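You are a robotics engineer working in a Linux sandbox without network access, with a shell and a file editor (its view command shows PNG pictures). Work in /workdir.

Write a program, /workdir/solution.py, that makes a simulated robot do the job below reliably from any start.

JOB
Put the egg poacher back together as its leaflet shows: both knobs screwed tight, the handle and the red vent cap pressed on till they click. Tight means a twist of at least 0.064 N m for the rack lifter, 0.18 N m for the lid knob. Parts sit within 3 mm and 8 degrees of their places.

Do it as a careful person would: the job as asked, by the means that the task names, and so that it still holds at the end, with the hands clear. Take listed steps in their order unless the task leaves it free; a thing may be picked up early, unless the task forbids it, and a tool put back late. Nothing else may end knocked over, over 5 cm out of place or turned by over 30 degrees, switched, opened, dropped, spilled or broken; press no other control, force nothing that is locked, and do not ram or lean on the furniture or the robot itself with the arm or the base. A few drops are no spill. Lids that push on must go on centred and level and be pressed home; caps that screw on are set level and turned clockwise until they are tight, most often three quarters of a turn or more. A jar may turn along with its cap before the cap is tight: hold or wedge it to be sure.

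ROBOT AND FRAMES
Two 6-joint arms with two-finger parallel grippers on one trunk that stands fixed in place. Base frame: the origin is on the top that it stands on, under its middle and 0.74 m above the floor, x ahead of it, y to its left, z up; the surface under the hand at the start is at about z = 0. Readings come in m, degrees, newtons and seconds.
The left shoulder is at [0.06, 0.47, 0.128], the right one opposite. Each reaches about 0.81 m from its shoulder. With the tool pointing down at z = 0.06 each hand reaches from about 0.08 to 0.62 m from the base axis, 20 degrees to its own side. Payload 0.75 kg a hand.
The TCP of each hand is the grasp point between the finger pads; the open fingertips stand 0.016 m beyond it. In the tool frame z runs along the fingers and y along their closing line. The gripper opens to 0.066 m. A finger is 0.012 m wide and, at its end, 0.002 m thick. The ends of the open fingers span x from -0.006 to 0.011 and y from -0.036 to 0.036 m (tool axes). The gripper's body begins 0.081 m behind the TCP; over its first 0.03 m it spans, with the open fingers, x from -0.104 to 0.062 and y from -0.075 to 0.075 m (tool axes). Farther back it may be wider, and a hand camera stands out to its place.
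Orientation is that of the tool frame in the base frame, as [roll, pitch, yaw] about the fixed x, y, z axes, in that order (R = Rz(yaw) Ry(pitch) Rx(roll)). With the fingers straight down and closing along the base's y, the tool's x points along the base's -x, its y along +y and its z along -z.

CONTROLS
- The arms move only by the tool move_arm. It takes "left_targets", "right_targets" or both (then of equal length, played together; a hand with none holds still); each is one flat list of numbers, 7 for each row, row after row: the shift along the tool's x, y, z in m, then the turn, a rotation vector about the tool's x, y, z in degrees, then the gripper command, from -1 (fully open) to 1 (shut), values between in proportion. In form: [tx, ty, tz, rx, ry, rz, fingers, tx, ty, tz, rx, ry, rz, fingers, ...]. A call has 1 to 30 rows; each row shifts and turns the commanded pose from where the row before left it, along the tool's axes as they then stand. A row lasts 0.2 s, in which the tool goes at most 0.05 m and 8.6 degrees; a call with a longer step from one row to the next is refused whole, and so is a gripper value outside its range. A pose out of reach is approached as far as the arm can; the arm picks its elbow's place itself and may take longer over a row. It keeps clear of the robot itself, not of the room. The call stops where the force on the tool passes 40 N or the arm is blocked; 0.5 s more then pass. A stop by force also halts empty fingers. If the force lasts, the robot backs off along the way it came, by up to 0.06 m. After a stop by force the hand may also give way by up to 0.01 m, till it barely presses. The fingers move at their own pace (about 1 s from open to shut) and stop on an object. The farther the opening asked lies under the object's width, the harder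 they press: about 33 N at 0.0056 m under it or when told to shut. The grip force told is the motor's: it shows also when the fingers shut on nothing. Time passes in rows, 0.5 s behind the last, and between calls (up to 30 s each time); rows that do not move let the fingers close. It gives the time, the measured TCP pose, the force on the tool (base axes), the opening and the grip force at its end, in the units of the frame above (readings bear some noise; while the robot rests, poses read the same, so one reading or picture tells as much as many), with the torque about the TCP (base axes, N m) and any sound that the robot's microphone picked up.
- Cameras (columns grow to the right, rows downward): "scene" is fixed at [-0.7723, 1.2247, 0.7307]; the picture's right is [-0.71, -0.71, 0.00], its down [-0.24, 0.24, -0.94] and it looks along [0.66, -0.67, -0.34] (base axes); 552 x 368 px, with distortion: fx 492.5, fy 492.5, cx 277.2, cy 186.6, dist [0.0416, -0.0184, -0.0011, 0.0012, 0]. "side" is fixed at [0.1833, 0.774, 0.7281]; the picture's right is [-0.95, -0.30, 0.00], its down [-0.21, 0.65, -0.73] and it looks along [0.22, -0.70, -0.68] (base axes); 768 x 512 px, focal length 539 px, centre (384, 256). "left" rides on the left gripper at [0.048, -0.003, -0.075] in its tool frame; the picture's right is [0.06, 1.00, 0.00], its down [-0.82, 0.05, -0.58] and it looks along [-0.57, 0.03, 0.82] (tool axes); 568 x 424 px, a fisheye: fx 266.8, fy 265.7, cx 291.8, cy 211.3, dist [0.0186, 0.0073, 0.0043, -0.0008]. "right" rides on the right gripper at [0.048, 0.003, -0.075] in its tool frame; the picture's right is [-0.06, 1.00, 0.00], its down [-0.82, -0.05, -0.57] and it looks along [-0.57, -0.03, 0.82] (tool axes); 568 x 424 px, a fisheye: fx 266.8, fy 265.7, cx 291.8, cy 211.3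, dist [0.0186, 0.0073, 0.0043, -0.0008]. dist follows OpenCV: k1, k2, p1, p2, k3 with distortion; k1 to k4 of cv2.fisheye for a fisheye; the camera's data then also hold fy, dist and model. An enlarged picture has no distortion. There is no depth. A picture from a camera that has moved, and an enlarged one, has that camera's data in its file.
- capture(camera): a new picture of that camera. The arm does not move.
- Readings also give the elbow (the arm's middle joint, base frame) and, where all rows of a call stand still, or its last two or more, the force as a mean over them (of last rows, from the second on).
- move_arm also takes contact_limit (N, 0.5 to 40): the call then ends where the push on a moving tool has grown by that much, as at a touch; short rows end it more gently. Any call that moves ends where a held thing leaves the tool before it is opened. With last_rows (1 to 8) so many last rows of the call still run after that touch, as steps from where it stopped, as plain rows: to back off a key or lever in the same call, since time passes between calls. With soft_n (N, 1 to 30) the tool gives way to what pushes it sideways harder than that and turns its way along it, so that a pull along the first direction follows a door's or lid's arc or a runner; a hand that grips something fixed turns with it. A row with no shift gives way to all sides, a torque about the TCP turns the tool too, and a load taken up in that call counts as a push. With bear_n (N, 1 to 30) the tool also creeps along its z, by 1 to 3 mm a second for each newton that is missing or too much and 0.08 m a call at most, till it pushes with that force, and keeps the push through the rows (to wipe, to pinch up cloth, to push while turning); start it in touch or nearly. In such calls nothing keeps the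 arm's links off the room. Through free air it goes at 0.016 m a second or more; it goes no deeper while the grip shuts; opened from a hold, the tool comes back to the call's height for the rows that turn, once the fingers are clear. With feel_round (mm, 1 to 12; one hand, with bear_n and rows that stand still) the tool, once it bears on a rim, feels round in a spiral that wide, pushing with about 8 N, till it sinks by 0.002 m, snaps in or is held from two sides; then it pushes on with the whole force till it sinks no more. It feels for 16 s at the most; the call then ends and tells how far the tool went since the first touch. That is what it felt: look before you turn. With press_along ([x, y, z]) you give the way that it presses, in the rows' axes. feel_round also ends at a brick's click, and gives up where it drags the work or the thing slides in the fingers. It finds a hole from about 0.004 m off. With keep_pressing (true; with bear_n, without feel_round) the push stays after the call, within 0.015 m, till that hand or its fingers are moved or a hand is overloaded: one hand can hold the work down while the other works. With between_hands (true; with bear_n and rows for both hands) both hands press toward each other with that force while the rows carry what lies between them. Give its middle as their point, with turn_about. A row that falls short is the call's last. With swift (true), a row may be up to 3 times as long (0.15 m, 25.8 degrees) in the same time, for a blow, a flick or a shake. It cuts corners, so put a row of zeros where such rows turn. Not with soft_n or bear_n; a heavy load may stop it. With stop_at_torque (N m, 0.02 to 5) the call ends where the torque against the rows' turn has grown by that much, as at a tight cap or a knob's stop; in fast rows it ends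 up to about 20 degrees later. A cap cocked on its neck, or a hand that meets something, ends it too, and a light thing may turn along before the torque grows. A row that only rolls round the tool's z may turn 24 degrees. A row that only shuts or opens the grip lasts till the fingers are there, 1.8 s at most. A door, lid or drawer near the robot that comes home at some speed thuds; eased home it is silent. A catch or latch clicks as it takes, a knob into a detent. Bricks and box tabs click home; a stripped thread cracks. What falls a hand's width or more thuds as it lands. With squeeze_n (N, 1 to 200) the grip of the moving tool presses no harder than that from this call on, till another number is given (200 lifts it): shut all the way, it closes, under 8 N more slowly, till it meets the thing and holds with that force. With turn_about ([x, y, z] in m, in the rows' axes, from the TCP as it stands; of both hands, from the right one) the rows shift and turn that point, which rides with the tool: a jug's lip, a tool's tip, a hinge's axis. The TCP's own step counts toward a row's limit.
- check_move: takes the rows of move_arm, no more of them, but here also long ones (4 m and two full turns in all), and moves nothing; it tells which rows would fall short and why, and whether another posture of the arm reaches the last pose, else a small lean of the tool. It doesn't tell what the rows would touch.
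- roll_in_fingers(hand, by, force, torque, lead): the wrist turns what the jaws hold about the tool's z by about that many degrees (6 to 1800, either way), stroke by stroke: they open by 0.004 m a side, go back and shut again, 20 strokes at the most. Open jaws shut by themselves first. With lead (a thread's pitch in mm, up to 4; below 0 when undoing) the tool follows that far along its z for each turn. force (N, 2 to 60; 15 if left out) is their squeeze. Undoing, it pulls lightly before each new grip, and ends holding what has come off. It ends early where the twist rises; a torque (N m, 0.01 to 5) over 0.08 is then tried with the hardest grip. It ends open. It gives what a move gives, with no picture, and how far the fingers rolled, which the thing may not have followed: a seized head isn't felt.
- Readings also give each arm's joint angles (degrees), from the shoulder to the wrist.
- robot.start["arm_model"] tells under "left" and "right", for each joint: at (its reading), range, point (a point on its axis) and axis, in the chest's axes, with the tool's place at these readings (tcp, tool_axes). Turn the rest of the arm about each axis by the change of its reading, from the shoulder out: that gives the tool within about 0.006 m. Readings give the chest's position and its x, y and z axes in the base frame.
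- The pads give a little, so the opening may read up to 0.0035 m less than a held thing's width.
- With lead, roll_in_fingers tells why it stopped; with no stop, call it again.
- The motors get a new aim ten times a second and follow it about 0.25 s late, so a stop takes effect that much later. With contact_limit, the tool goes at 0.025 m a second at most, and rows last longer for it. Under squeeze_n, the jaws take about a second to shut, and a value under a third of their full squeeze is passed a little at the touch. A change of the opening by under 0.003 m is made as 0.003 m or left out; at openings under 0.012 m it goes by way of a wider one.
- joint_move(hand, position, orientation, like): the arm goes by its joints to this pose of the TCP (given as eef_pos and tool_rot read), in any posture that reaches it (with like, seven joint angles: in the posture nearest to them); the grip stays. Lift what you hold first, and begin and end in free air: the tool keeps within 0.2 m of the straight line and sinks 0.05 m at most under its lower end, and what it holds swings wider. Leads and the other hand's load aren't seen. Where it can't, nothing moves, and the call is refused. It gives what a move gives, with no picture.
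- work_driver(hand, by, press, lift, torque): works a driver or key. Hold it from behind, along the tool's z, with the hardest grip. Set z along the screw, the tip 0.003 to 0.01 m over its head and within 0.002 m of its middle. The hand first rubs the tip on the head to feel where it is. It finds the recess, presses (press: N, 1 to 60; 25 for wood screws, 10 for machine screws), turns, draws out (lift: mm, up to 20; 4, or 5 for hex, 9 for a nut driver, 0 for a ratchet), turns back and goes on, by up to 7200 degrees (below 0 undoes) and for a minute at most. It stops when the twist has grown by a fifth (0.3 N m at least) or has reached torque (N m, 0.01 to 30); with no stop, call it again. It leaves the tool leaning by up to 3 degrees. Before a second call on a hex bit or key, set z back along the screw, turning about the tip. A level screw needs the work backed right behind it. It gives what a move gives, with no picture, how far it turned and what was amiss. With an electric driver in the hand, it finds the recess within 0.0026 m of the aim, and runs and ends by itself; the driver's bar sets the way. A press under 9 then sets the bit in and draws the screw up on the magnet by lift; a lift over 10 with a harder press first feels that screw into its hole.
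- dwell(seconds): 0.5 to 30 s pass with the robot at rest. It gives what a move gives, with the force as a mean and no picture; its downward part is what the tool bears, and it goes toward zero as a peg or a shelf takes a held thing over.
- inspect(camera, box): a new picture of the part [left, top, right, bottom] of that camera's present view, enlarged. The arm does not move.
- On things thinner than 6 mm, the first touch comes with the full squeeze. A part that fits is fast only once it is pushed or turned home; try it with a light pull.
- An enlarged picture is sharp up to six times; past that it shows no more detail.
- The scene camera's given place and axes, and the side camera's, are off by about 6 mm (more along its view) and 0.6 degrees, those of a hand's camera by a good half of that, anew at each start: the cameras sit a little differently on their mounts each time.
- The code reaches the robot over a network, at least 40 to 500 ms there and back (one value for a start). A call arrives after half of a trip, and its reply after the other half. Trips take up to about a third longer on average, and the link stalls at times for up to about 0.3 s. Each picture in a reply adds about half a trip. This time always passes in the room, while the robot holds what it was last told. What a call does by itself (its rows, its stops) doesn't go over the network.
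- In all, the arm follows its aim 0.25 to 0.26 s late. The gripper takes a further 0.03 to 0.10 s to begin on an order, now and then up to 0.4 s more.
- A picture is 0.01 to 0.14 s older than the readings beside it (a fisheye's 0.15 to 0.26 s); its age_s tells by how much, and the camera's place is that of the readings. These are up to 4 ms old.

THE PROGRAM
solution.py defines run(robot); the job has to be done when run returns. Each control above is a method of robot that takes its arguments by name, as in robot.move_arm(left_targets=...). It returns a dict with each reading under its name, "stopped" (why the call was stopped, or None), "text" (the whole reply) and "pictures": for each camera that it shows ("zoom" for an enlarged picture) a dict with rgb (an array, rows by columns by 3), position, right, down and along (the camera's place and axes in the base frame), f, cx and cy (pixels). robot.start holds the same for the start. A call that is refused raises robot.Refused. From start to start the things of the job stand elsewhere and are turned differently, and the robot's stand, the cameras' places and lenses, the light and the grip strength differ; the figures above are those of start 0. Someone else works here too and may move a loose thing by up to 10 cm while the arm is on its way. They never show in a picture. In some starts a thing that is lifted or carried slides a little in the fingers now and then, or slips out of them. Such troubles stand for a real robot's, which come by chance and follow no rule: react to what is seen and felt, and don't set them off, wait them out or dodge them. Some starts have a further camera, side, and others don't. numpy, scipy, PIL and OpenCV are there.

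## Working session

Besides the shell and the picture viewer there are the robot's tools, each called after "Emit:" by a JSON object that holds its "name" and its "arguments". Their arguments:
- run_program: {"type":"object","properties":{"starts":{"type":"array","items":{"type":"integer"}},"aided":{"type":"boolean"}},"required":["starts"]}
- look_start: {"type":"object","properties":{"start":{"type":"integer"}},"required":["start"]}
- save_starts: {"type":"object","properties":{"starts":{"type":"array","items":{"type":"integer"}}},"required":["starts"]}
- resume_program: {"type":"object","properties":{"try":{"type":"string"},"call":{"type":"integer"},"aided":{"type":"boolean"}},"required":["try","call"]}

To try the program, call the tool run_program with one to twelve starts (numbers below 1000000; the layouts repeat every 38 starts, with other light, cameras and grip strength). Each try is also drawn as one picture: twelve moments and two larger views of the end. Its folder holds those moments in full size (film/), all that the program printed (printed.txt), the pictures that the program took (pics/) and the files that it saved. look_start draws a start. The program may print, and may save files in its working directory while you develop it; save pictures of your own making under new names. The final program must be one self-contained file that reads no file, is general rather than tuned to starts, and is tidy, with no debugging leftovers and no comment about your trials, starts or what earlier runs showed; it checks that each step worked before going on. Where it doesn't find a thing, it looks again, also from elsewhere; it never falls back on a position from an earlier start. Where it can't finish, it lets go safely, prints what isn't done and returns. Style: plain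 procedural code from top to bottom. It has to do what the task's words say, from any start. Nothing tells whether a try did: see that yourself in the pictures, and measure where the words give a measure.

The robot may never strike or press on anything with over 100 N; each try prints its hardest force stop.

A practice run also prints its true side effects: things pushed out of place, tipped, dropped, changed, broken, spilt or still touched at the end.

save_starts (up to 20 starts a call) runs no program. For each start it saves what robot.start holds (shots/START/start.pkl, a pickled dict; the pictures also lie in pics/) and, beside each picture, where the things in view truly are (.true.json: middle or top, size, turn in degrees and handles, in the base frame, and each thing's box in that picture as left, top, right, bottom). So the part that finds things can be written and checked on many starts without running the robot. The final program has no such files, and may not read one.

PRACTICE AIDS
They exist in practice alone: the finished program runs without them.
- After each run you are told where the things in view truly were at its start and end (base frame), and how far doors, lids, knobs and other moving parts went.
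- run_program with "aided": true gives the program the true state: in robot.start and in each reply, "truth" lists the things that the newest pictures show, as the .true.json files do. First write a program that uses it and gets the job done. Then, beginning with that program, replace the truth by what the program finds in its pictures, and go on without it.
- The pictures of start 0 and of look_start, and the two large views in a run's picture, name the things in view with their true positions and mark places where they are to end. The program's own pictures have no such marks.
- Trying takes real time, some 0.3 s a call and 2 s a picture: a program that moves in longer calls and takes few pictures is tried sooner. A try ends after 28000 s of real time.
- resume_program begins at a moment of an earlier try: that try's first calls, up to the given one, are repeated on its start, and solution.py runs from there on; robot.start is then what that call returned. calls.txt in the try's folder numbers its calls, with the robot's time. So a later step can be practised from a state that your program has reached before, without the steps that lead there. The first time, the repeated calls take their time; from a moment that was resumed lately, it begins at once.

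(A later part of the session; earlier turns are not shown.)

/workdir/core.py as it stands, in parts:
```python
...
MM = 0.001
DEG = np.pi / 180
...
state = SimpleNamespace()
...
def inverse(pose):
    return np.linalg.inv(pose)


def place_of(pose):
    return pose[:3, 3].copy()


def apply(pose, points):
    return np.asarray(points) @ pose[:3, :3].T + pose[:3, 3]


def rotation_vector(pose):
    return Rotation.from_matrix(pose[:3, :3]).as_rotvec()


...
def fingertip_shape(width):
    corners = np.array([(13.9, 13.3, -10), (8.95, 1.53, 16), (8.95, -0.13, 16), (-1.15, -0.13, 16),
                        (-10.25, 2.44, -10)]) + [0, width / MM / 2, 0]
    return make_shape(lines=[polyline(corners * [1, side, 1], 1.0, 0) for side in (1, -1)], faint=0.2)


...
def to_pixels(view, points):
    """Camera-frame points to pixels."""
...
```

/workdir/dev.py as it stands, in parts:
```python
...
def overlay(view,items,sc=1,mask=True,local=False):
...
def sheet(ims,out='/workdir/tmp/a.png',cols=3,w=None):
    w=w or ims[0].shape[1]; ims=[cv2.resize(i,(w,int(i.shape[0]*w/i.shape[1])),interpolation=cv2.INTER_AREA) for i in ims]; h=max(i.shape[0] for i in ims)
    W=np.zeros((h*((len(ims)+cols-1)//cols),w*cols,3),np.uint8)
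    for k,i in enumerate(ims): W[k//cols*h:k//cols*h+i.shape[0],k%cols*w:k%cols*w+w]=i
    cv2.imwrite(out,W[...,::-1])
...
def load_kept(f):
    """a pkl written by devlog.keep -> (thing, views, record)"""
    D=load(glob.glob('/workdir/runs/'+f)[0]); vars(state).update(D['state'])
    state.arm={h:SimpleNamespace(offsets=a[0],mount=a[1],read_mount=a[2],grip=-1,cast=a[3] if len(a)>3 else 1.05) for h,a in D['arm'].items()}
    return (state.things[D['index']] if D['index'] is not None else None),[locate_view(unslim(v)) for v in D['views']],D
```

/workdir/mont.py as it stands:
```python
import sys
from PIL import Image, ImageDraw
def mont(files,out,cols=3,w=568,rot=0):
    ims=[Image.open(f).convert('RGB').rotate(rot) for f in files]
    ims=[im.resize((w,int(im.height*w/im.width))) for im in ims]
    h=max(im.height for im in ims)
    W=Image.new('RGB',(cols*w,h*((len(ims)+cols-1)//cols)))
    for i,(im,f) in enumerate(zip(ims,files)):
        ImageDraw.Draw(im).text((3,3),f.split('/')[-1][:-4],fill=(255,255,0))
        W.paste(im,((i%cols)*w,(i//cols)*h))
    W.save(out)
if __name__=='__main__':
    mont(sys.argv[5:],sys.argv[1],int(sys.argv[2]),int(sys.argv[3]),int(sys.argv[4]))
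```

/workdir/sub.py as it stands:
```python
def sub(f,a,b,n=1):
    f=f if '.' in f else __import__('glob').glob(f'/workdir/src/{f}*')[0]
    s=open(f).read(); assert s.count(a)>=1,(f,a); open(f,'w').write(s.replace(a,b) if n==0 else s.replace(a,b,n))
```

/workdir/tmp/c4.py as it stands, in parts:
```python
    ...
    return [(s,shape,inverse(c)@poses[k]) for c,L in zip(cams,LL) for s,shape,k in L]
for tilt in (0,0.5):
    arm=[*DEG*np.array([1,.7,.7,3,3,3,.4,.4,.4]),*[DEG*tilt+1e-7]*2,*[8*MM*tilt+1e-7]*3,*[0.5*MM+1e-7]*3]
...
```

```bash
cd /workdir; for s in 0 9 14 21 22; do echo "--- $s"; grep -v "found\|STEP\|CHECK" runs/025_start$s/log.txt | cut -c1-170; done; echo; grep -v "found\|STEP\|CHECK" runs/025_start2/log.txt | cut -c1-190 | head -60
```

```text
--- 0
[72] calibration 0.82 {'right': [0.3, 0.1, -0.2, -1.0, -0.3, -0.6], 'left': [-0.3, 0.5, -0.8, 0.8, 1.1, -1.8]} [349.  -18.3   0. ] tilt[0. 0.] yaw0.6 cast [1.05, 1.03]
[89]     real 75s
[98] #2 exam pan 0.84 key 0.53 [0.3 0.5 1.8] -> [405.1 -17.2  13.7] tilt[-0.1  0.4] yaw-89.6 0s
[111] #4 exam rack 0.77 key 0.77 [0.9 1.4 0.8] -> [ 278.4 -281.9   13.9] tilt[-0.1  0.1] yaw90.6 0s
[111] PICK rack right cost 0.7 w0.006 [ 279.5 -280.8   39.8] tilt[ 7.1 -6.9] yaw45.6v => [406.5 -16.1  67.6] tilt[ 7.  -6.6] yaw45.4v
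[117] #5 refit rack 0.86 [ 0.9  0.6 -0.7] -> [ 279.3 -281.4   13.1] tilt[0.  0.6] yaw90.7
[126]   sink True [ 0.1  0.3 -1. ] 37:6 25:6 13:6 7:6 3:6 1:6
[131] #6 held rack 0.57 [-1.  -0.2 -0.1] [ 0.2 -1.2  0.2] w 0.0048
[137] #7 held rack 0.72 [0.4 0.1 0.1] [ 0.  -0.  -0.1] w 0.0048
[141]   sink True [0.3 0.6 1.8] 9:3 3:4 -2:2
[146]   sink True [ 0.2  0.  -0.3] 25:4 13:3 6:4 1:3 0:3
[155] #8 refit rack 0.74 [-0.7  0.3 -0.4] -> [404.6 -17.   41.2] tilt[-0.   0.4] yaw90.0
[156]     real 26s
--- 9
[73] calibration 0.82 {'right': [-1.0, -0.2, -0.6, 2.1, 0.8, 0.2], 'left': [1.2, -0.0, -0.5, -3.2, 0.4, 0.9]} [351.8 -36.7   0. ] tilt[0. 0.] yaw-0.0 cast [1.04, 1.02]
[90]     real 71s
[98] #2 exam pan 0.64 key 0.83 [-0.7 -0.3  1.1] -> [406.  -36.3  14.4] tilt[-0.1 -0.1] yaw-89.9 1s
[111] #4 exam rack 0.62 key 0.71 [-1.1  1.2  0.9] -> [ 275.4 -298.5   14.2] tilt[-0.1 -0. ] yaw-0.2 0s
[111] PICK rack right cost 0.8 w0.006 [ 276.4 -297.4   40.1] tilt[ 6.9 -7.1] yaw44.8v => [407.  -35.1  68.3] tilt[ 7.  -7.2] yaw45.1v
[117] #5 refit rack 0.87 [ 1.9 -0.2  0.3] -> [ 277.2 -298.8   14.5] tilt[-0.2 -0. ] yaw0.2
[126]   sink True [-0.3  1.7 -0.5] 38:6 26:6 13:6 7:6 3:7 1:7
[133] #6 held rack 0.64 [-0.  -0.1 -0.1] [ 0.  -0.5  0. ] w 0.0048
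[138] #7 held rack 0.72 [0.  0.1 0.2] [0.7 0.3 0. ] w 0.0048
[144]   sink True [-0.2  0.6 -0.4] 
[152]   sink True [-0.6  0.9 -0.5] 29:2 19:2 15:3 7:-1 4:3 3:4 2:4 1:1
[159] #8 refit rack 0.74 [ 1.4 -1.3  0.2] -> [407.4 -37.6  42.6] tilt[-0.3 -0.1] yaw-0.1
[160]     real 30s
--- 14
[70] calibration 0.83 {'right': [1.4, 0.1, -0.1, -2.4, 1.2, 1.9], 'left': [0.1, 0.1, -0.4, 0.2, 2.9, -0.2]} [343.   15.8   0. ] tilt[0. 0.] yaw0.3 cast [1.03, 1.02]
[86]     real 68s
[94] #2 exam pan 0.77 key 0.61 [-1.5  0.   0.9] -> [396.8  15.3  12.6] tilt[-0.  -0.2] yaw-89.6 1s
[105] #4 exam rack 0.62 key 0.76 [ 0.9 -1.1  1.3] -> [ 270.1 -250.9   13.2] tilt[-0.  -0.1] yaw0.4 0s
[105] PICK rack right cost 3.1 w0.006 [ 269.7 -251.2   39.2] tilt[ 14.2 -14.2] yaw45.4v => [396.2  15.   66.7] tilt[ 14.2 -14.3] yaw45.5v
[112] #5 refit rack 0.79 [-0.1  1.1 -1.8] -> [ 270.  -249.7   11.4] tilt[0.1 0.2] yaw0.5
[121]   sink False [-1.5 -2.3 -2.3] 35:6 23:6 11:6 5:6 3:7 3:11 2:14 2:20
[127] #6 held rack 0.52 [-0.3 -0.3 -0.3] [-0.4 -1.5  0.1] w 0.0048
[133] #7 held rack 0.60 [ 0.1 -0.  -0.2] [0.2 0.1 0. ] w 0.0048
[137]   sink True [-1.1  0.4 -0.9] 6:4 3:4 1:4
[146]   sink True [-0.4 -0.3 -0.3] 25:3 16:4 9:4 3:2 2:4 0:5
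[153] #8 refit rack 0.73 [ 0.5  1.3 -0. ] -> [397.2  16.6  40.6] tilt[0. 0.] yaw-0.4
[154]     real 30s
--- 21
[69] calibration 0.76 {'right': [1.3, 0.3, -0.3, -1.6, -0.3, 1.4], 'left': [-1.6, -0.3, 0.3, 3.8, 0.9, -1.6]} [347.1  17.3   0. ] tilt[0. 0.] yaw0.5 cast [1.04, 1.02]
[84]     real 69s
[92] #2 exam pan 0.91 key 0.84 [-0.9 -0.   1.7] -> [401.3  17.7  13.5] tilt[-0.  -0.1] yaw-89.4 0s
[102] #4 exam rack 0.78 key 0.77 [0.4 0.6 1.5] -> [ 291.8 -320.1   13.8] tilt[-0.1 -0.3] yaw91.4 0s
[102] PICK rack right cost 3.4 w0.006 [ 291.5 -320.4   39.8] tilt[17.5 -9.8] yaw61.5v => [401.   17.3  67.6] tilt[17.4 -9.9] yaw60.6v
[108] #5 refit rack 0.84 [-0.6  0.  -1.2] -> [ 291.2 -320.    12.5] tilt[-0.   0.1] yaw91.3
[117]   sink True [-0.2  0.5 -0.5] 39:6 27:6 14:6 8:7 3:6 2:5 1:10
[122] #6 held rack 0.68 [-0.5 -0.1  0.2] [ 0.  -0.6 -1.2] w 0.0047
[127] #7 held rack 0.69 [-0.1  0.1  0.4] [0.3 0.3 0.1] w 0.0047
[132]   sink True [-0.5  0.9  0.3] 6:3 -0:1
[142]   sink True [ 0.9 -0.5  0.4] 28:3 23:3 10:-1 8:3 4:1 2:4 -0:3
[150] #8 refit rack 0.74 [-1.1 -0.3 -0.8] -> [400.1  17.4  40.8] tilt[-0.1  0.2] yaw91.2
[151]     real 29s
--- 22
[73] calibration 0.87 {'right': [-0.2, -0.1, -0.0, -0.6, 2.6, -1.8], 'left': [-0.5, -0.6, 0.4, -0.3, -0.0, 1.1]} [343.8  12.2   0. ] tilt[0. 0.] yaw-0.4 cast [1.0, 1.0]
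[89]     real 69s
[99] #2 exam pan 0.92 key 0.73 [0.3 0.6 0.9] -> [399.2  12.2  13.4] tilt[-0.   0.1] yaw-90.4 0s
[112] #4 exam rack 0.74 key 0.82 [0.3 0.6 1.3] -> [ 268.7 -312.4   13.8] tilt[-0.  0.] yaw82.2 0s
[112] PICK rack right cost 3.8 w0.006 [ 268.3 -312.2   39.8] tilt[ -7.8 -18.4] yaw-22.8v => [399.2  11.7  67.4] tilt[19.3 -5.2] yaw74.6v
[118] #5 refit rack 0.82 [ 1.2 -0.6 -0.9] -> [ 269.9 -313.    12.8] tilt[-0.1 -0. ] yaw81.9
[129]   sink False [-1.8 -1.7 -1.3] 35:6 24:7 12:6 4:7 3:7 1:13 2:17 1:23
[135] #6 held rack 0.73 [-0.8  0.3 -0.4] [-0.4 -1.   0.3] w 0.0047
[142] #7 held rack 0.75 [ 0.2 -0.  -0. ] [ 0.2 -0.  -0. ] w 0.0047
[147]   sink True [-0.9  0.1  0. ] 7:4 3:5 1:2 -0:4
[154]   sink True [ 0.5 -1.6 -0.9] 23:4 11:3 5:4 2:3 2:4 1:7
[162] #8 refit rack 0.64 [2.2 0.7 0.6] -> [401.4  12.9  41.9] tilt[-0.  0.] yaw179.9
[163]     real 35s

[92] calibration 0.79 {'right': [-0.1, 0.4, 0.3, -0.9, 1.0, 2.1], 'left': [1.2, -0.5, 0.2, -5.3, -1.2, -1.6]} [349.2   9.9   0. ] tilt[0. 0.] yaw-0.5 cast [1.01, 1.02]
[109]     real 76s
[119] #2 exam pan 0.55 key 0.62 [-2.1  2.8 -0.4] -> [402.3  11.6  11.6] tilt[-0.1 -0.2] yaw-90.4 0s
[135] #4 exam rack 0.54 key 0.6 [-1.  -1.2  2.1] -> [ 262.  -321.6   15.1] tilt[-0.1  0.1] yaw45.3 0s
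[135] PICK rack right cost 3.8 w0.006 [ 262.  -322.    41.1] tilt[19.9  0.2] yaw90.3v => [401.8  11.3  65.7] tilt[ 14.  -14.4] yaw44.6v
[143] #5 refit rack 0.77 [-1.1 -1.1 -1.7] -> [ 260.9 -322.7   13.4] tilt[-0.2  0.1] yaw45.4
[162]   sink True [0.5 0.4 0.9] 44:6 31:6 19:6 10:6 5:7 3:7 1:6 -1:6
[169] #6 held rack 0.61 [ 0.4  1.7 -0.7] [ 0.5  0.3 -0.3] w 0.0048
[176] #7 held rack 0.65 [ 0.2  0.1 -0.5] [ 0.1 -0.4  0. ] w 0.0048
[185]   sink True [ 0.  -0.2 -0.9] 8:5 7:4 1:0
[191]   sink False [  0.3  -2.4 -12.5] 27:6 16:6 13:15 13:19
[198] #8 held rack 0.48 [-0.2  0.4  1.3] [ 0.5 -8.   0.9] w 0.0048
[210]   sink True [-0.3  1.3  2.8] 29:4 15:4 10:1 6:5 -3:4
[222]   sink False [ -0.1  -2.8 -12. ] 26:4 12:12 12:13 12:17 12:15
[230] #9 held rack 0.25 [0.3 0.4 0.5] [-0.2 -0.3 -0.6] w 0.0048
[230] TROUBLE the rack does not lie in the fingers as it should [403.8  11.1 126.8] tilt[ 8.9 -7.9] yaw45.3v F[-7.9, -11.0, -7.7] T[0.21, -0.15, 0.04] w0.0048 
[246]   sink True [ 0.7  1.4 -0.2] 13:6 7:7 3:6 0:6
[267] #12 exam rack 0.48 key 0.55 [ 2.6 -1.   0.6] -> [ 320.4 -272.5   12.7] tilt[-0.   0.1] yaw-14.0 0s
[267] PICK rack right cost 3.0 w0.006 [ 320.1 -272.7   38.7] tilt[ 10.3 -17.1] yaw31.0v => [401.8  11.3  65.7] tilt[ 14.  -14.4] yaw44.6v
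[275] #13 refit rack 0.83 [-1.7  0.1 -0.4] -> [ 318.7 -272.4   12.3] tilt[-0.4  0. ] yaw-14.1
[287]   sink True [ 1.   0.5 -0.8] 37:7 25:7 14:6 7:6 4:6 1:5
[296] #14 held rack 0.52 [-0.3  0.9 -0.1] [-0.3 -1.2  0.7] w 0.0048
[303] #15 held rack 0.61 [ 0.2  0.3 -0.4] [ 0.4  0.2 -0.1] w 0.0048
[312]   sink True [-0.5 -0.3  2.6] 4:1 2:-0 -3:2
[320]   sink False [ -0.5  -1.7 -13.1] 25:4 20:4 13:10 13:14 13:8 13:15
[330] #16 held rack 0.62 [0.7 0.6 0.2] [-0.1 -5.7 -0.1] w 0.0048
[344]   sink True [-0.3 -0.2  0.2] 35:5 22:5 12:4 9:2 3:4 1:5 -0:4
[351]   sink False [ -0.9  -2.2 -13. ] 23:5 13:8 13:16 13:16 13:24
[362] #17 held rack 0.55 [-0.5  0.2  0.8] [ 0.4 -7.2  0.1] w 0.0048
[366]   sink True [-0.7 -1.1 -0.4] 0:4
[374]   sink False [ -0.8  -1.7 -11.9] 16:3 12:2 12:6 12:12 12:12
[377] TROUBLE the rack did not go onto the pan [404.7  11.   99.8] tilt[ 5.2 -4.2] yaw45.0v F[-17.3, -23.9, -6.0] T[0.19, -0.15, 0.03] w0.0048 
[394]   sink True [-0.6  0.6 -0.2] 13:5 9:6 4:4 2:6 0:13
[412] #20 exam rack 0.50 key 0.6 [ 0.8 -1.5  0.9] -> [ 319.5 -273.8   13.3] tilt[-0.1  0. ] yaw-15.8 0s
[412] PICK rack right cost 3.0 w0.006 [ 319.2 -274.1   39.4] tilt[ 13.9 -14.3] yaw44.2v => [401.9  11.3  65.7] tilt[ 17.2 -10.3] yaw59.6v
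[420] #21 refit rack 0.83 [-2.  -0.4 -1.1] -> [ 317.5 -274.3   12.3] tilt[-0.2 -0.1] yaw-15.8
[436]   sink True [-0.2 -0.  -0.6] 40:6 29:7 17:7 8:7 4:7 1:7 1:7
[442] #22 held rack 0.58 [-0.9  1.3 -0.3] [ 0.  -0.7  0.3] w 0.0045
[449] #23 held rack 0.70 [ 0.2  0.5 -0.6] [ 0.5 -0.7 -0.4] w 0.0045
[458]   sink True [-0.1  1.9 -0.4] 10:4 7:4 0:4
[467]   sink False [ -1.9  -1.8 -16.4] 28:5 17:12 17:16 16:18
[475] #24 held rack 0.19 [0.4 0.6 0.3] [ 0.7 -0.2  1.3] w 0.0045
[475] TROUBLE the rack does not lie in the fingers as it should [403.8  10.3 122.1] tilt[16.2 -8.4] yaw59.8v F[7.6, 10.4, -3.5] T[-0.2, 0.19, 0.09] w0.0045 
[492]   sink True [ 0.7 -0.1 -0.2] 13:6 6:7 2:4 0:5
[512] #27 exam rack 0.49 key 0.59 [ 2.5 -1.5  0.9] -> [ 321.7 -271.5   13.1] tilt[-0.1  0. ] yaw-26.0 0s
[512] PICK rack right cost 3.0 w0.006 [ 321.4 -271.7   39.1] tilt[ 11.1 -16.6] yaw34.0v => [401.9  11.3  65.7] tilt[ 17.2 -10.3] yaw59.6v
[519] #28 refit rack 0.84 [-1.8  0.2 -1. ] -> [ 319.9 -271.3   12.1] tilt[-0.4 -0.1] yaw-26.1
[534]   sink True [1.1 0.8 1.8] 39:6 27:6 15:6 8:6 5:6 1:6 -2:7
[542] #29 held rack 0.56 [-0.1  1.2 -0. ] [-0.3 -0.3 -0.2] w 0.0045
[550] #30 held rack 0.69 [ 0.1  0.7 -0.6] [ 0.7 -0.9 -0.4] w 0.0045
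[563]   sink True [-0.1  0.2 -0.3] 4:4 3:3 3:-1 4:5 0:4
[571]   sink False [ -1.6  -3.3 -12.2] 28:5 16:7 14:14 14:17 13:18 12:23
[583] #31 held rack 0.41 [-0.   0.5  0. ] [ 0.9 -4.2  3.2] w 0.0045
[597]   sink True [-0.5 -0.4 -0.6] 34:4 23:3 7:4 2:3 1:5
[603]   sink False [ -1.3  -2.6 -16.5] 24:7 17:14 17:17 16:18
[610] #32 held rack 0.30 [ 0.2  0.  -0.1] [ 0.8 -1.6  0.4] w 0.0045
[610] TROUBLE the rack does not lie in the fingers as it should [403.9  10.8 122.7] tilt[13.1 -6.1] yaw62.3v F[-7.1, -9.5, -7.7] T[0.22, -0.16, -0.01] w0.0045 
[627]   sink True [-0.3 -1.4 -0.3] 14:6 8:6 4:7 2:8 0:10
[647] #35 exam rack 0.51 key 0.5 [ 5.6 -6.8  3.5] -> [ 324.2 -276.6   15.8] tilt[-0.1 -0. ] yaw-24.7 0s
[647] PICK rack right cost 3.0 w0.006 [ 323.8 -276.8   41.8] tilt[ 11.5 -16.3] yaw35.3v => [401.9  11.3  65.7] tilt[ 17.2 -10.3] yaw59.6v
```

```bash
cd /workdir; sed -i 's/for tilt in (0,0.5)/for tilt in (0,)/' tmp/c4.py; ./py tmp/c4.py 025_start0 > tmp/o0.txt & ./py tmp/c4.py 025_start14 > tmp/o27.txt; wait; paste <(cut -c1-80 tmp/o0.txt) <(cut -c1-80 tmp/o27.txt)
```

```text
0.810 14s	0.766 13s
       right [ 0.52  0.23  0.1  -1.1  -0.98 -0.7 ] [-0.11 -0.03 -0.02] tilt [ 0.	       right [ 1.1   0.29 -0.36 -2.12  1.12  1.47] [ 0.17 -0.11 -0.1 ] tilt [-0.
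       left [ 0.05  0.61 -1.29  0.67  1.73 -1.8 ] [ 0.05 -0.02 -0.02] tilt [0. 0	       left [ 0.32  0.4  -0.83  0.1   3.32 -0.18] [0.11 0.01 0.01] tilt [ 0. -0.
r [59. 33. 49. -0. 98. 59.] [ 0.03  0.02 -0.17  0.04  0.11  0.02]	r [59. 35. 49.  0. 97. 59.] [-0.07 -0.06 -0.08  0.06  0.02  0.05]
r [ 59.  33.  50.   0.  97. -31.] [ 0.    0.11 -0.24  0.02  0.22 -0.07]	r [ 59.  34.  49.   0.  97. -31.] [-0.06  0.06 -0.14  0.18  0.1  -0.01]
r [  56.   16.   69.    0.   96. -124.] [-0.07 -0.04 -0.04 -0.03  0.05 -0.15]	r [  56.   14.   69.    0.   96. -125.] [-0.11 -0.12  0.    0.07  0.13 -0.03]
r [73. 13. 75. -0. 93. 27.] [ 0.11  0.04 -0.05 -0.03  0.16  0.07]	r [73. 13. 75. -0. 93. 28.] [-0.05  0.06 -0.24  0.07  0.13  0.03]
r [ 55.   5.  81.   0.  93. 144.] [ 0.07 -0.08  0.06 -0.01 -0.15  0.02]	r [ 55.   5.  81.   1.  93. 144.] [ 0.04  0.02  0.02 -0.18 -0.   -0.01]
r [33. 17. 68.  1. 94. 33.] [ 0.02 -0.1  -0.03  0.2   0.01  0.  ]	r [33. 17. 68.  1. 94. 33.] [-0.04 -0.07  0.04  0.08 -0.07 -0.04]
r [ 13.   5.  87.   0.  90. -77.] [-0.12 -0.01 -0.15  0.22  0.13 -0.1 ]	r [ 12.   5.  86.   0.  90. -77.] [ 0.16 -0.01 -0.1  -0.08  0.22  0.13]
l [-59.  33.  50.   1.  97. -59.] [-0.04  0.03 -0.07 -0.02 -0.01 -0.02]	l [-60.  33.  50.   1.  97. -59.] [-0.08  0.09 -0.18  0.08 -0.   -0.02]
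l [-59.  33.  50.  -0.  97.  30.] [-0.06  0.11 -0.11  0.03 -0.03 -0.1 ]	l [-59.  34.  49.   0.  97.  31.] [-0.03  0.1  -0.06 -0.   -0.05 -0.08]
l [-56.  16.  68.  -0.  97. 125.] [ 0.02  0.12 -0.08 -0.06  0.04  0.07]	l [-56.  16.  68.  -0.  97. 124.] [-0.04  0.1  -0.12 -0.03  0.08 -0.02]
l [-73.  13.  75.   0.  93. -28.] [ 0.05 -0.1   0.06 -0.18 -0.04 -0.03]	l [-73.  13.  75.   1.  93. -28.] [ 0.07 -0.08  0.06 -0.16 -0.1   0.06]
l [ -55.    5.   81.   -1.   93. -144.] [ 0.05 -0.03 -0.03 -0.08  0.1   0.01]	l [ -54.    6.   81.   -0.   93. -144.] [-0.02 -0.03  0.03 -0.01  0.03 -0.05]
l [-33.  17.  68.  -1.  94. -34.] [-0.01 -0.01  0.07  0.1   0.    0.05]	l [-33.  17.  68.  -1.  94. -34.] [ 0.08 -0.08  0.06  0.02  0.03  0.17]
l [-13.   5.  87.  -0.  89.  78.] [-0.01 -0.12  0.13  0.22 -0.04  0.02]	l [-12.   5.  87.  -0.  89.  78.] [ 0.03 -0.09  0.19  0.11  0.02 -0.05]
r [50. 21. 77.  0. 83. -9.] [ 0.06  0.05 -0.   -0.08  0.03  0.11]	r [52. 25. 71.  1. 83. -9.] [-0.02  0.04  0.06 -0.04 -0.15 -0.09]
r [ 69.  50.  31.   1. 100.  85.] [ 0.1   0.07  0.06 -0.17 -0.01 -0.1 ]	r [68. 46. 37.  2. 95. 68.] [-0.01  0.01 -0.02 -0.06 -0.02  0.01]
r [  9.  -5. 112.   2.  74. -95.] [-0.22 -0.    0.11  0.17 -0.21 -0.27]	r [ 75.  -3. 110.   2.  72.  90.] [ 0.06  0.09  0.07 -0.1  -0.03 -0.01]
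r [ 71.  -2. 109.   1.  73. 103.] [-0.02  0.1   0.25 -0.12 -0.2   0.16]	r [ 15.  -5. 113.   3.  72. -91.] [-0.06  0.15  0.09  0.   -0.1  -0.1 ]
r [ 40.  -1. 121.   3.  50.  -5.] [ 0.06 -0.15  0.23 -0.22 -0.15  0.3 ]	r [ 45.  -3. 126.   1.  36.   0.] [ 0.15 -0.17  0.29 -0.03 -0.23  0.06]
```

```bash
cd /workdir; grep found runs/025_start2/log.txt | head -3; python3 mont.py tmp/a.png 3 600 0 runs/025_start2/0{01,02,04,07,08,09}_*.jpg; ./py tmp/c4.py 025_start2 | cut -c1-110
```

```text
[92] found pan [404.5   8.8  12. ] tilt[-0.  -0.4] yaw-90.8
[92] found lid [411.3 244.3  12.3] tilt[-0.1  0.1] yaw0.6
[92] found rack [ 262.9 -320.4   13. ] tilt[-0.6 -0.1] yaw-0.0
0.621 8s
       right [-0.46 -0.29  1.02 -0.42  0.48  1.77] [0.46 0.24 0.2 ] tilt [0. 0.] shift [ 0. -0. -0.] mount [-0
       left [ 1.53 -0.48 -0.04 -5.51 -0.72 -1.33] [ 0.14 -0.12 -0.1 ] tilt [-0.  0.] shift [0. 0. 0.] mount [-
r [59. 35. 49. -0. 97. 59.] [-0.16 -0.04  0.09 -0.03  0.08 -0.04]
r [ 59.  34.  50.  -0.  97. -31.] [-0.02  0.01 -0.08  0.02  0.06 -0.02]
r [  56.   14.   68.    0.   97. -124.] [-0.11 -0.12  0.07  0.29  0.12  0.03]
r [73. 12. 75. -0. 92. 28.] [ 0.03 -0.03 -0.09 -0.13  0.07 -0.05]
r [ 54.   6.  80.   0.  93. 144.] [ 0.01 -0.11  0.04 -0.04  0.28 -0.1 ]
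r [33. 17. 69.  1. 93. 34.] [ 0.06 -0.1  -0.01 -0.12  0.06 -0.26]
r [ 13.   5.  86.   0.  90. -77.] [ 0.16 -0.03  0.06 -0.   -0.13  0.09]
l [-60.  33.  50.   1.  97. -59.] [ 0.01 -0.04  0.08 -0.11 -0.01 -0.06]
l [-59.  33.  50.   0.  97.  30.] [-0.17  0.1  -0.07  0.06 -0.05 -0.18]
l [-56.  16.  69.  -0.  96. 125.] [-0.01  0.   -0.06 -0.09  0.04 -0.03]
l [-73.  12.  75.   1.  93. -28.] [ 0.01 -0.16  0.   -0.09  0.12  0.04]
l [ -55.    6.   81.   -1.   93. -145.] [ 0.07 -0.05 -0.08 -0.1   0.22  0.09]
l [-33.  18.  67.  -1.  95. -34.] [ 0.03  0.08 -0.02  0.12  0.01  0.02]
l [-12.   5.  87.  -0.  89.  78.] [ 0.08  0.06  0.14  0.21 -0.31  0.13]
r [ 52.  24.  71.   0.  84. -10.] [-0.03  0.08  0.   -0.19 -0.17  0.03]
r [70. 45. 39.  1. 95. 67.] [ 0.02 -0.03  0.07 -0.16  0.12  0.41]
r [ 70.  -1. 109.   1.  72. 113.] [-0.06  0.04 -0.07 -0.02  0.01  0.4 ]
r [   3.   -2.  109.    1.   72. -119.] [-0.05  0.09  0.02  0.08 -0.21 -0.26]
r [ 22.  -8. 129.  25.  52. -84.] [ 0.16  0.2  -0.05  0.3  -0.31 -0.22]
```

View /workdir/tmp/a.png

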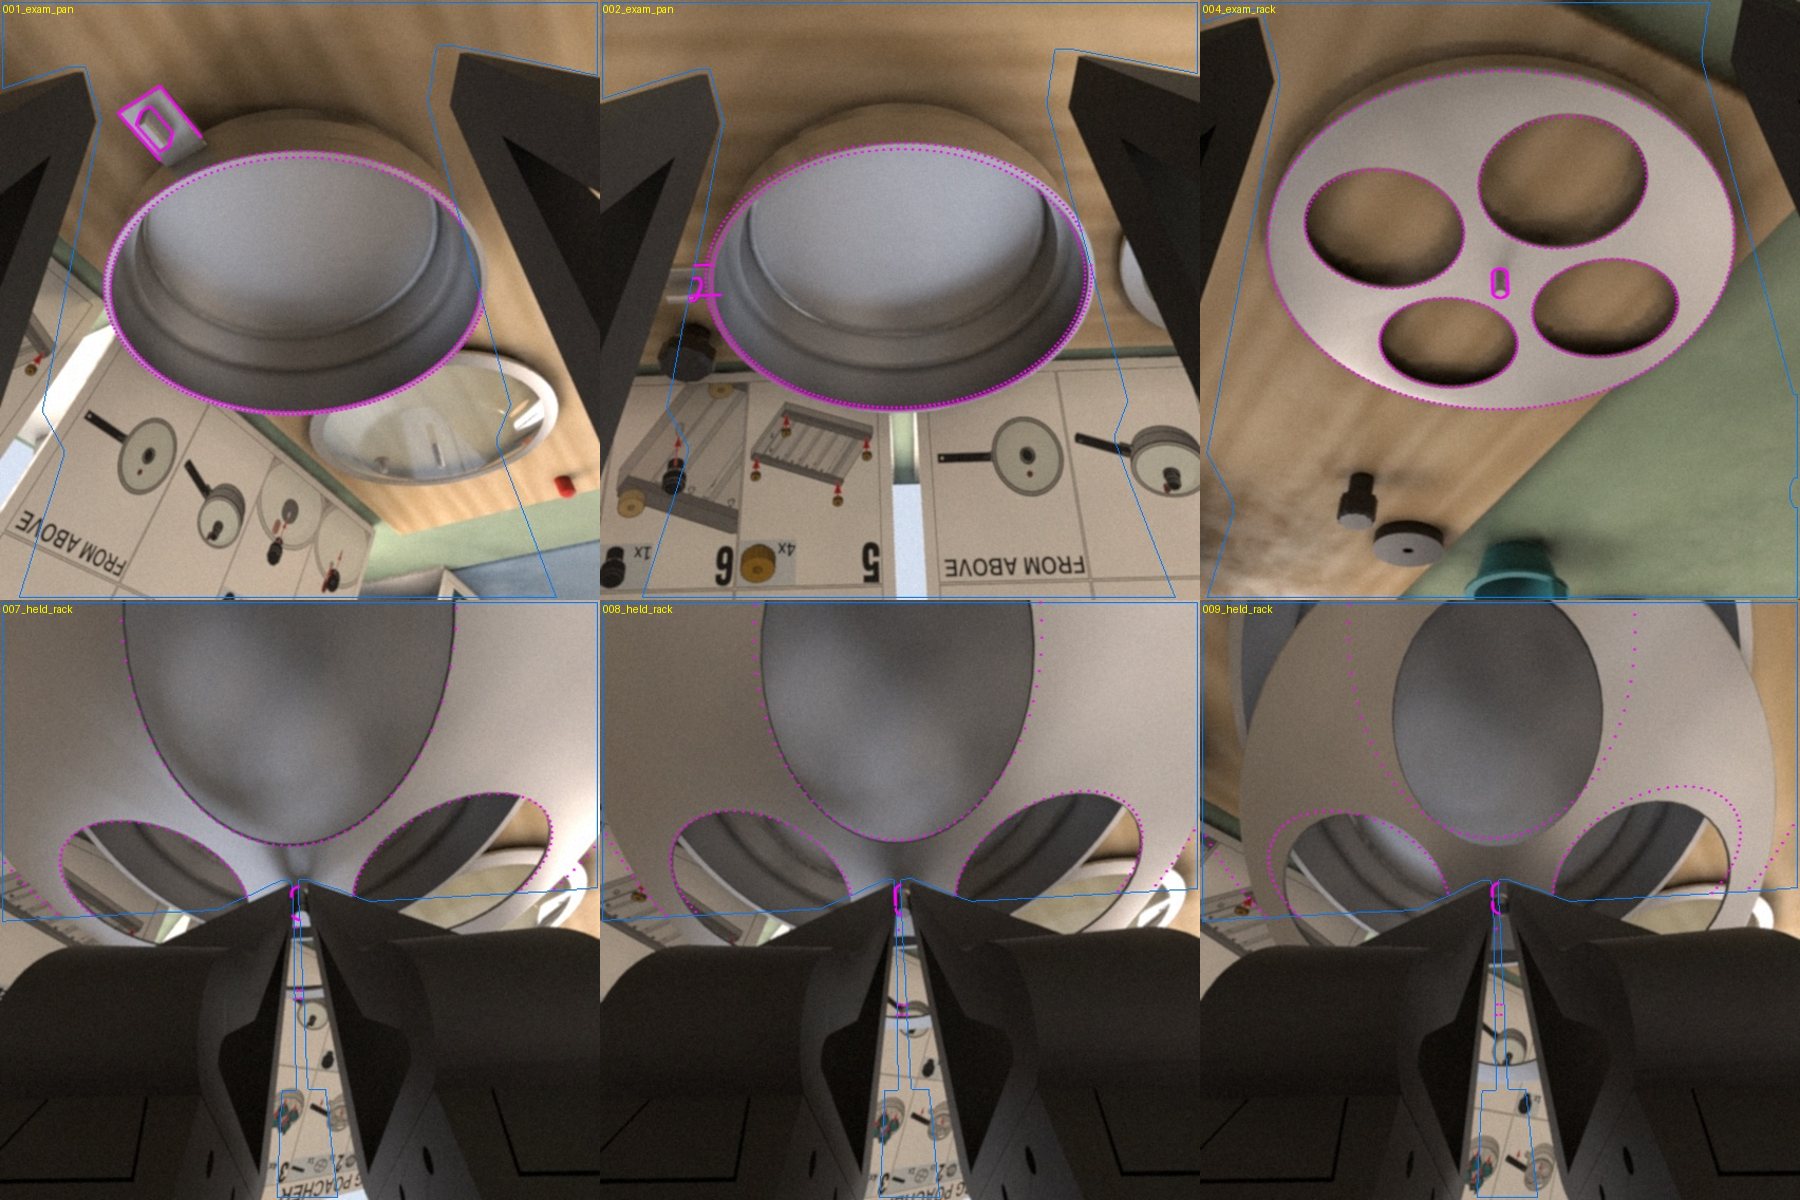

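```bash
cd /workdir; cat > tmp/c7.py <<'EOF'
from dev import *
ims=[]
for s in (2,0,9,14,21,22):
    _,V,D=load_kept(f'025_start{s}/000_survey.pkl'); a=state.arm['right']
    _,Z,D=load_kept(f'025_start{s}/002_exam_pan.pkl'); _,Z2,D=load_kept(f'025_start{s}/007_held_rack.pkl'); a=state.arm['right']
    print(s,(place_of(a.mount)-place_of(a.read_mount))/MM,rotation_vector(a.mount@inverse(a.read_mount))/DEG, Z[0].width, V[0].width)
    for v in (Z[0],Z2[0]):
        v.free[:]=True; g=SimpleNamespace(**vars(v)); g.rgb=(255*(v.rgb/255.)**.6).astype(np.uint8)
        im=overlay(g,[(fingertip_shape(v.width),inverse(a.mount))],mask=False,local=True)
        for side in ((1,-1) if v is Z[0] else (0,)):
            u,w=to_pixels(v,apply(inverse(a.mount),[.004,side*v.width/2,.012])); h=v.focal[0]*.13
            ims.append(cv2.resize(cv2.getRectSubPix(im,(int(2*h),int(2*h)),(float(u),float(w))),(300,300)))
sheet(ims,cols=6)
EOF
./py tmp/c7.py
```

```text
2 [-2.17 -0.85  0.25] [ 0.39 -0.72  0.07] 0.0659 0.0659
0 [ 6.04  0.15 -0.9 ] [0.09 0.02 0.  ] 0.066 0.066
9 [-1.69 -3.77  6.09] [-0.01 -0.18 -0.02] 0.0659 0.0659
14 [-2.03 -0.14  6.66] [-0.46 -0.01  0.03] 0.0659 0.0659
21 [ 0.65 -2.11 -2.4 ] [-0.23  0.09  0.01] 0.0659 0.0659
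22 [-1.12 -0.48  0.33] [-0.23  0.03 -0.07] 0.066 0.066
```

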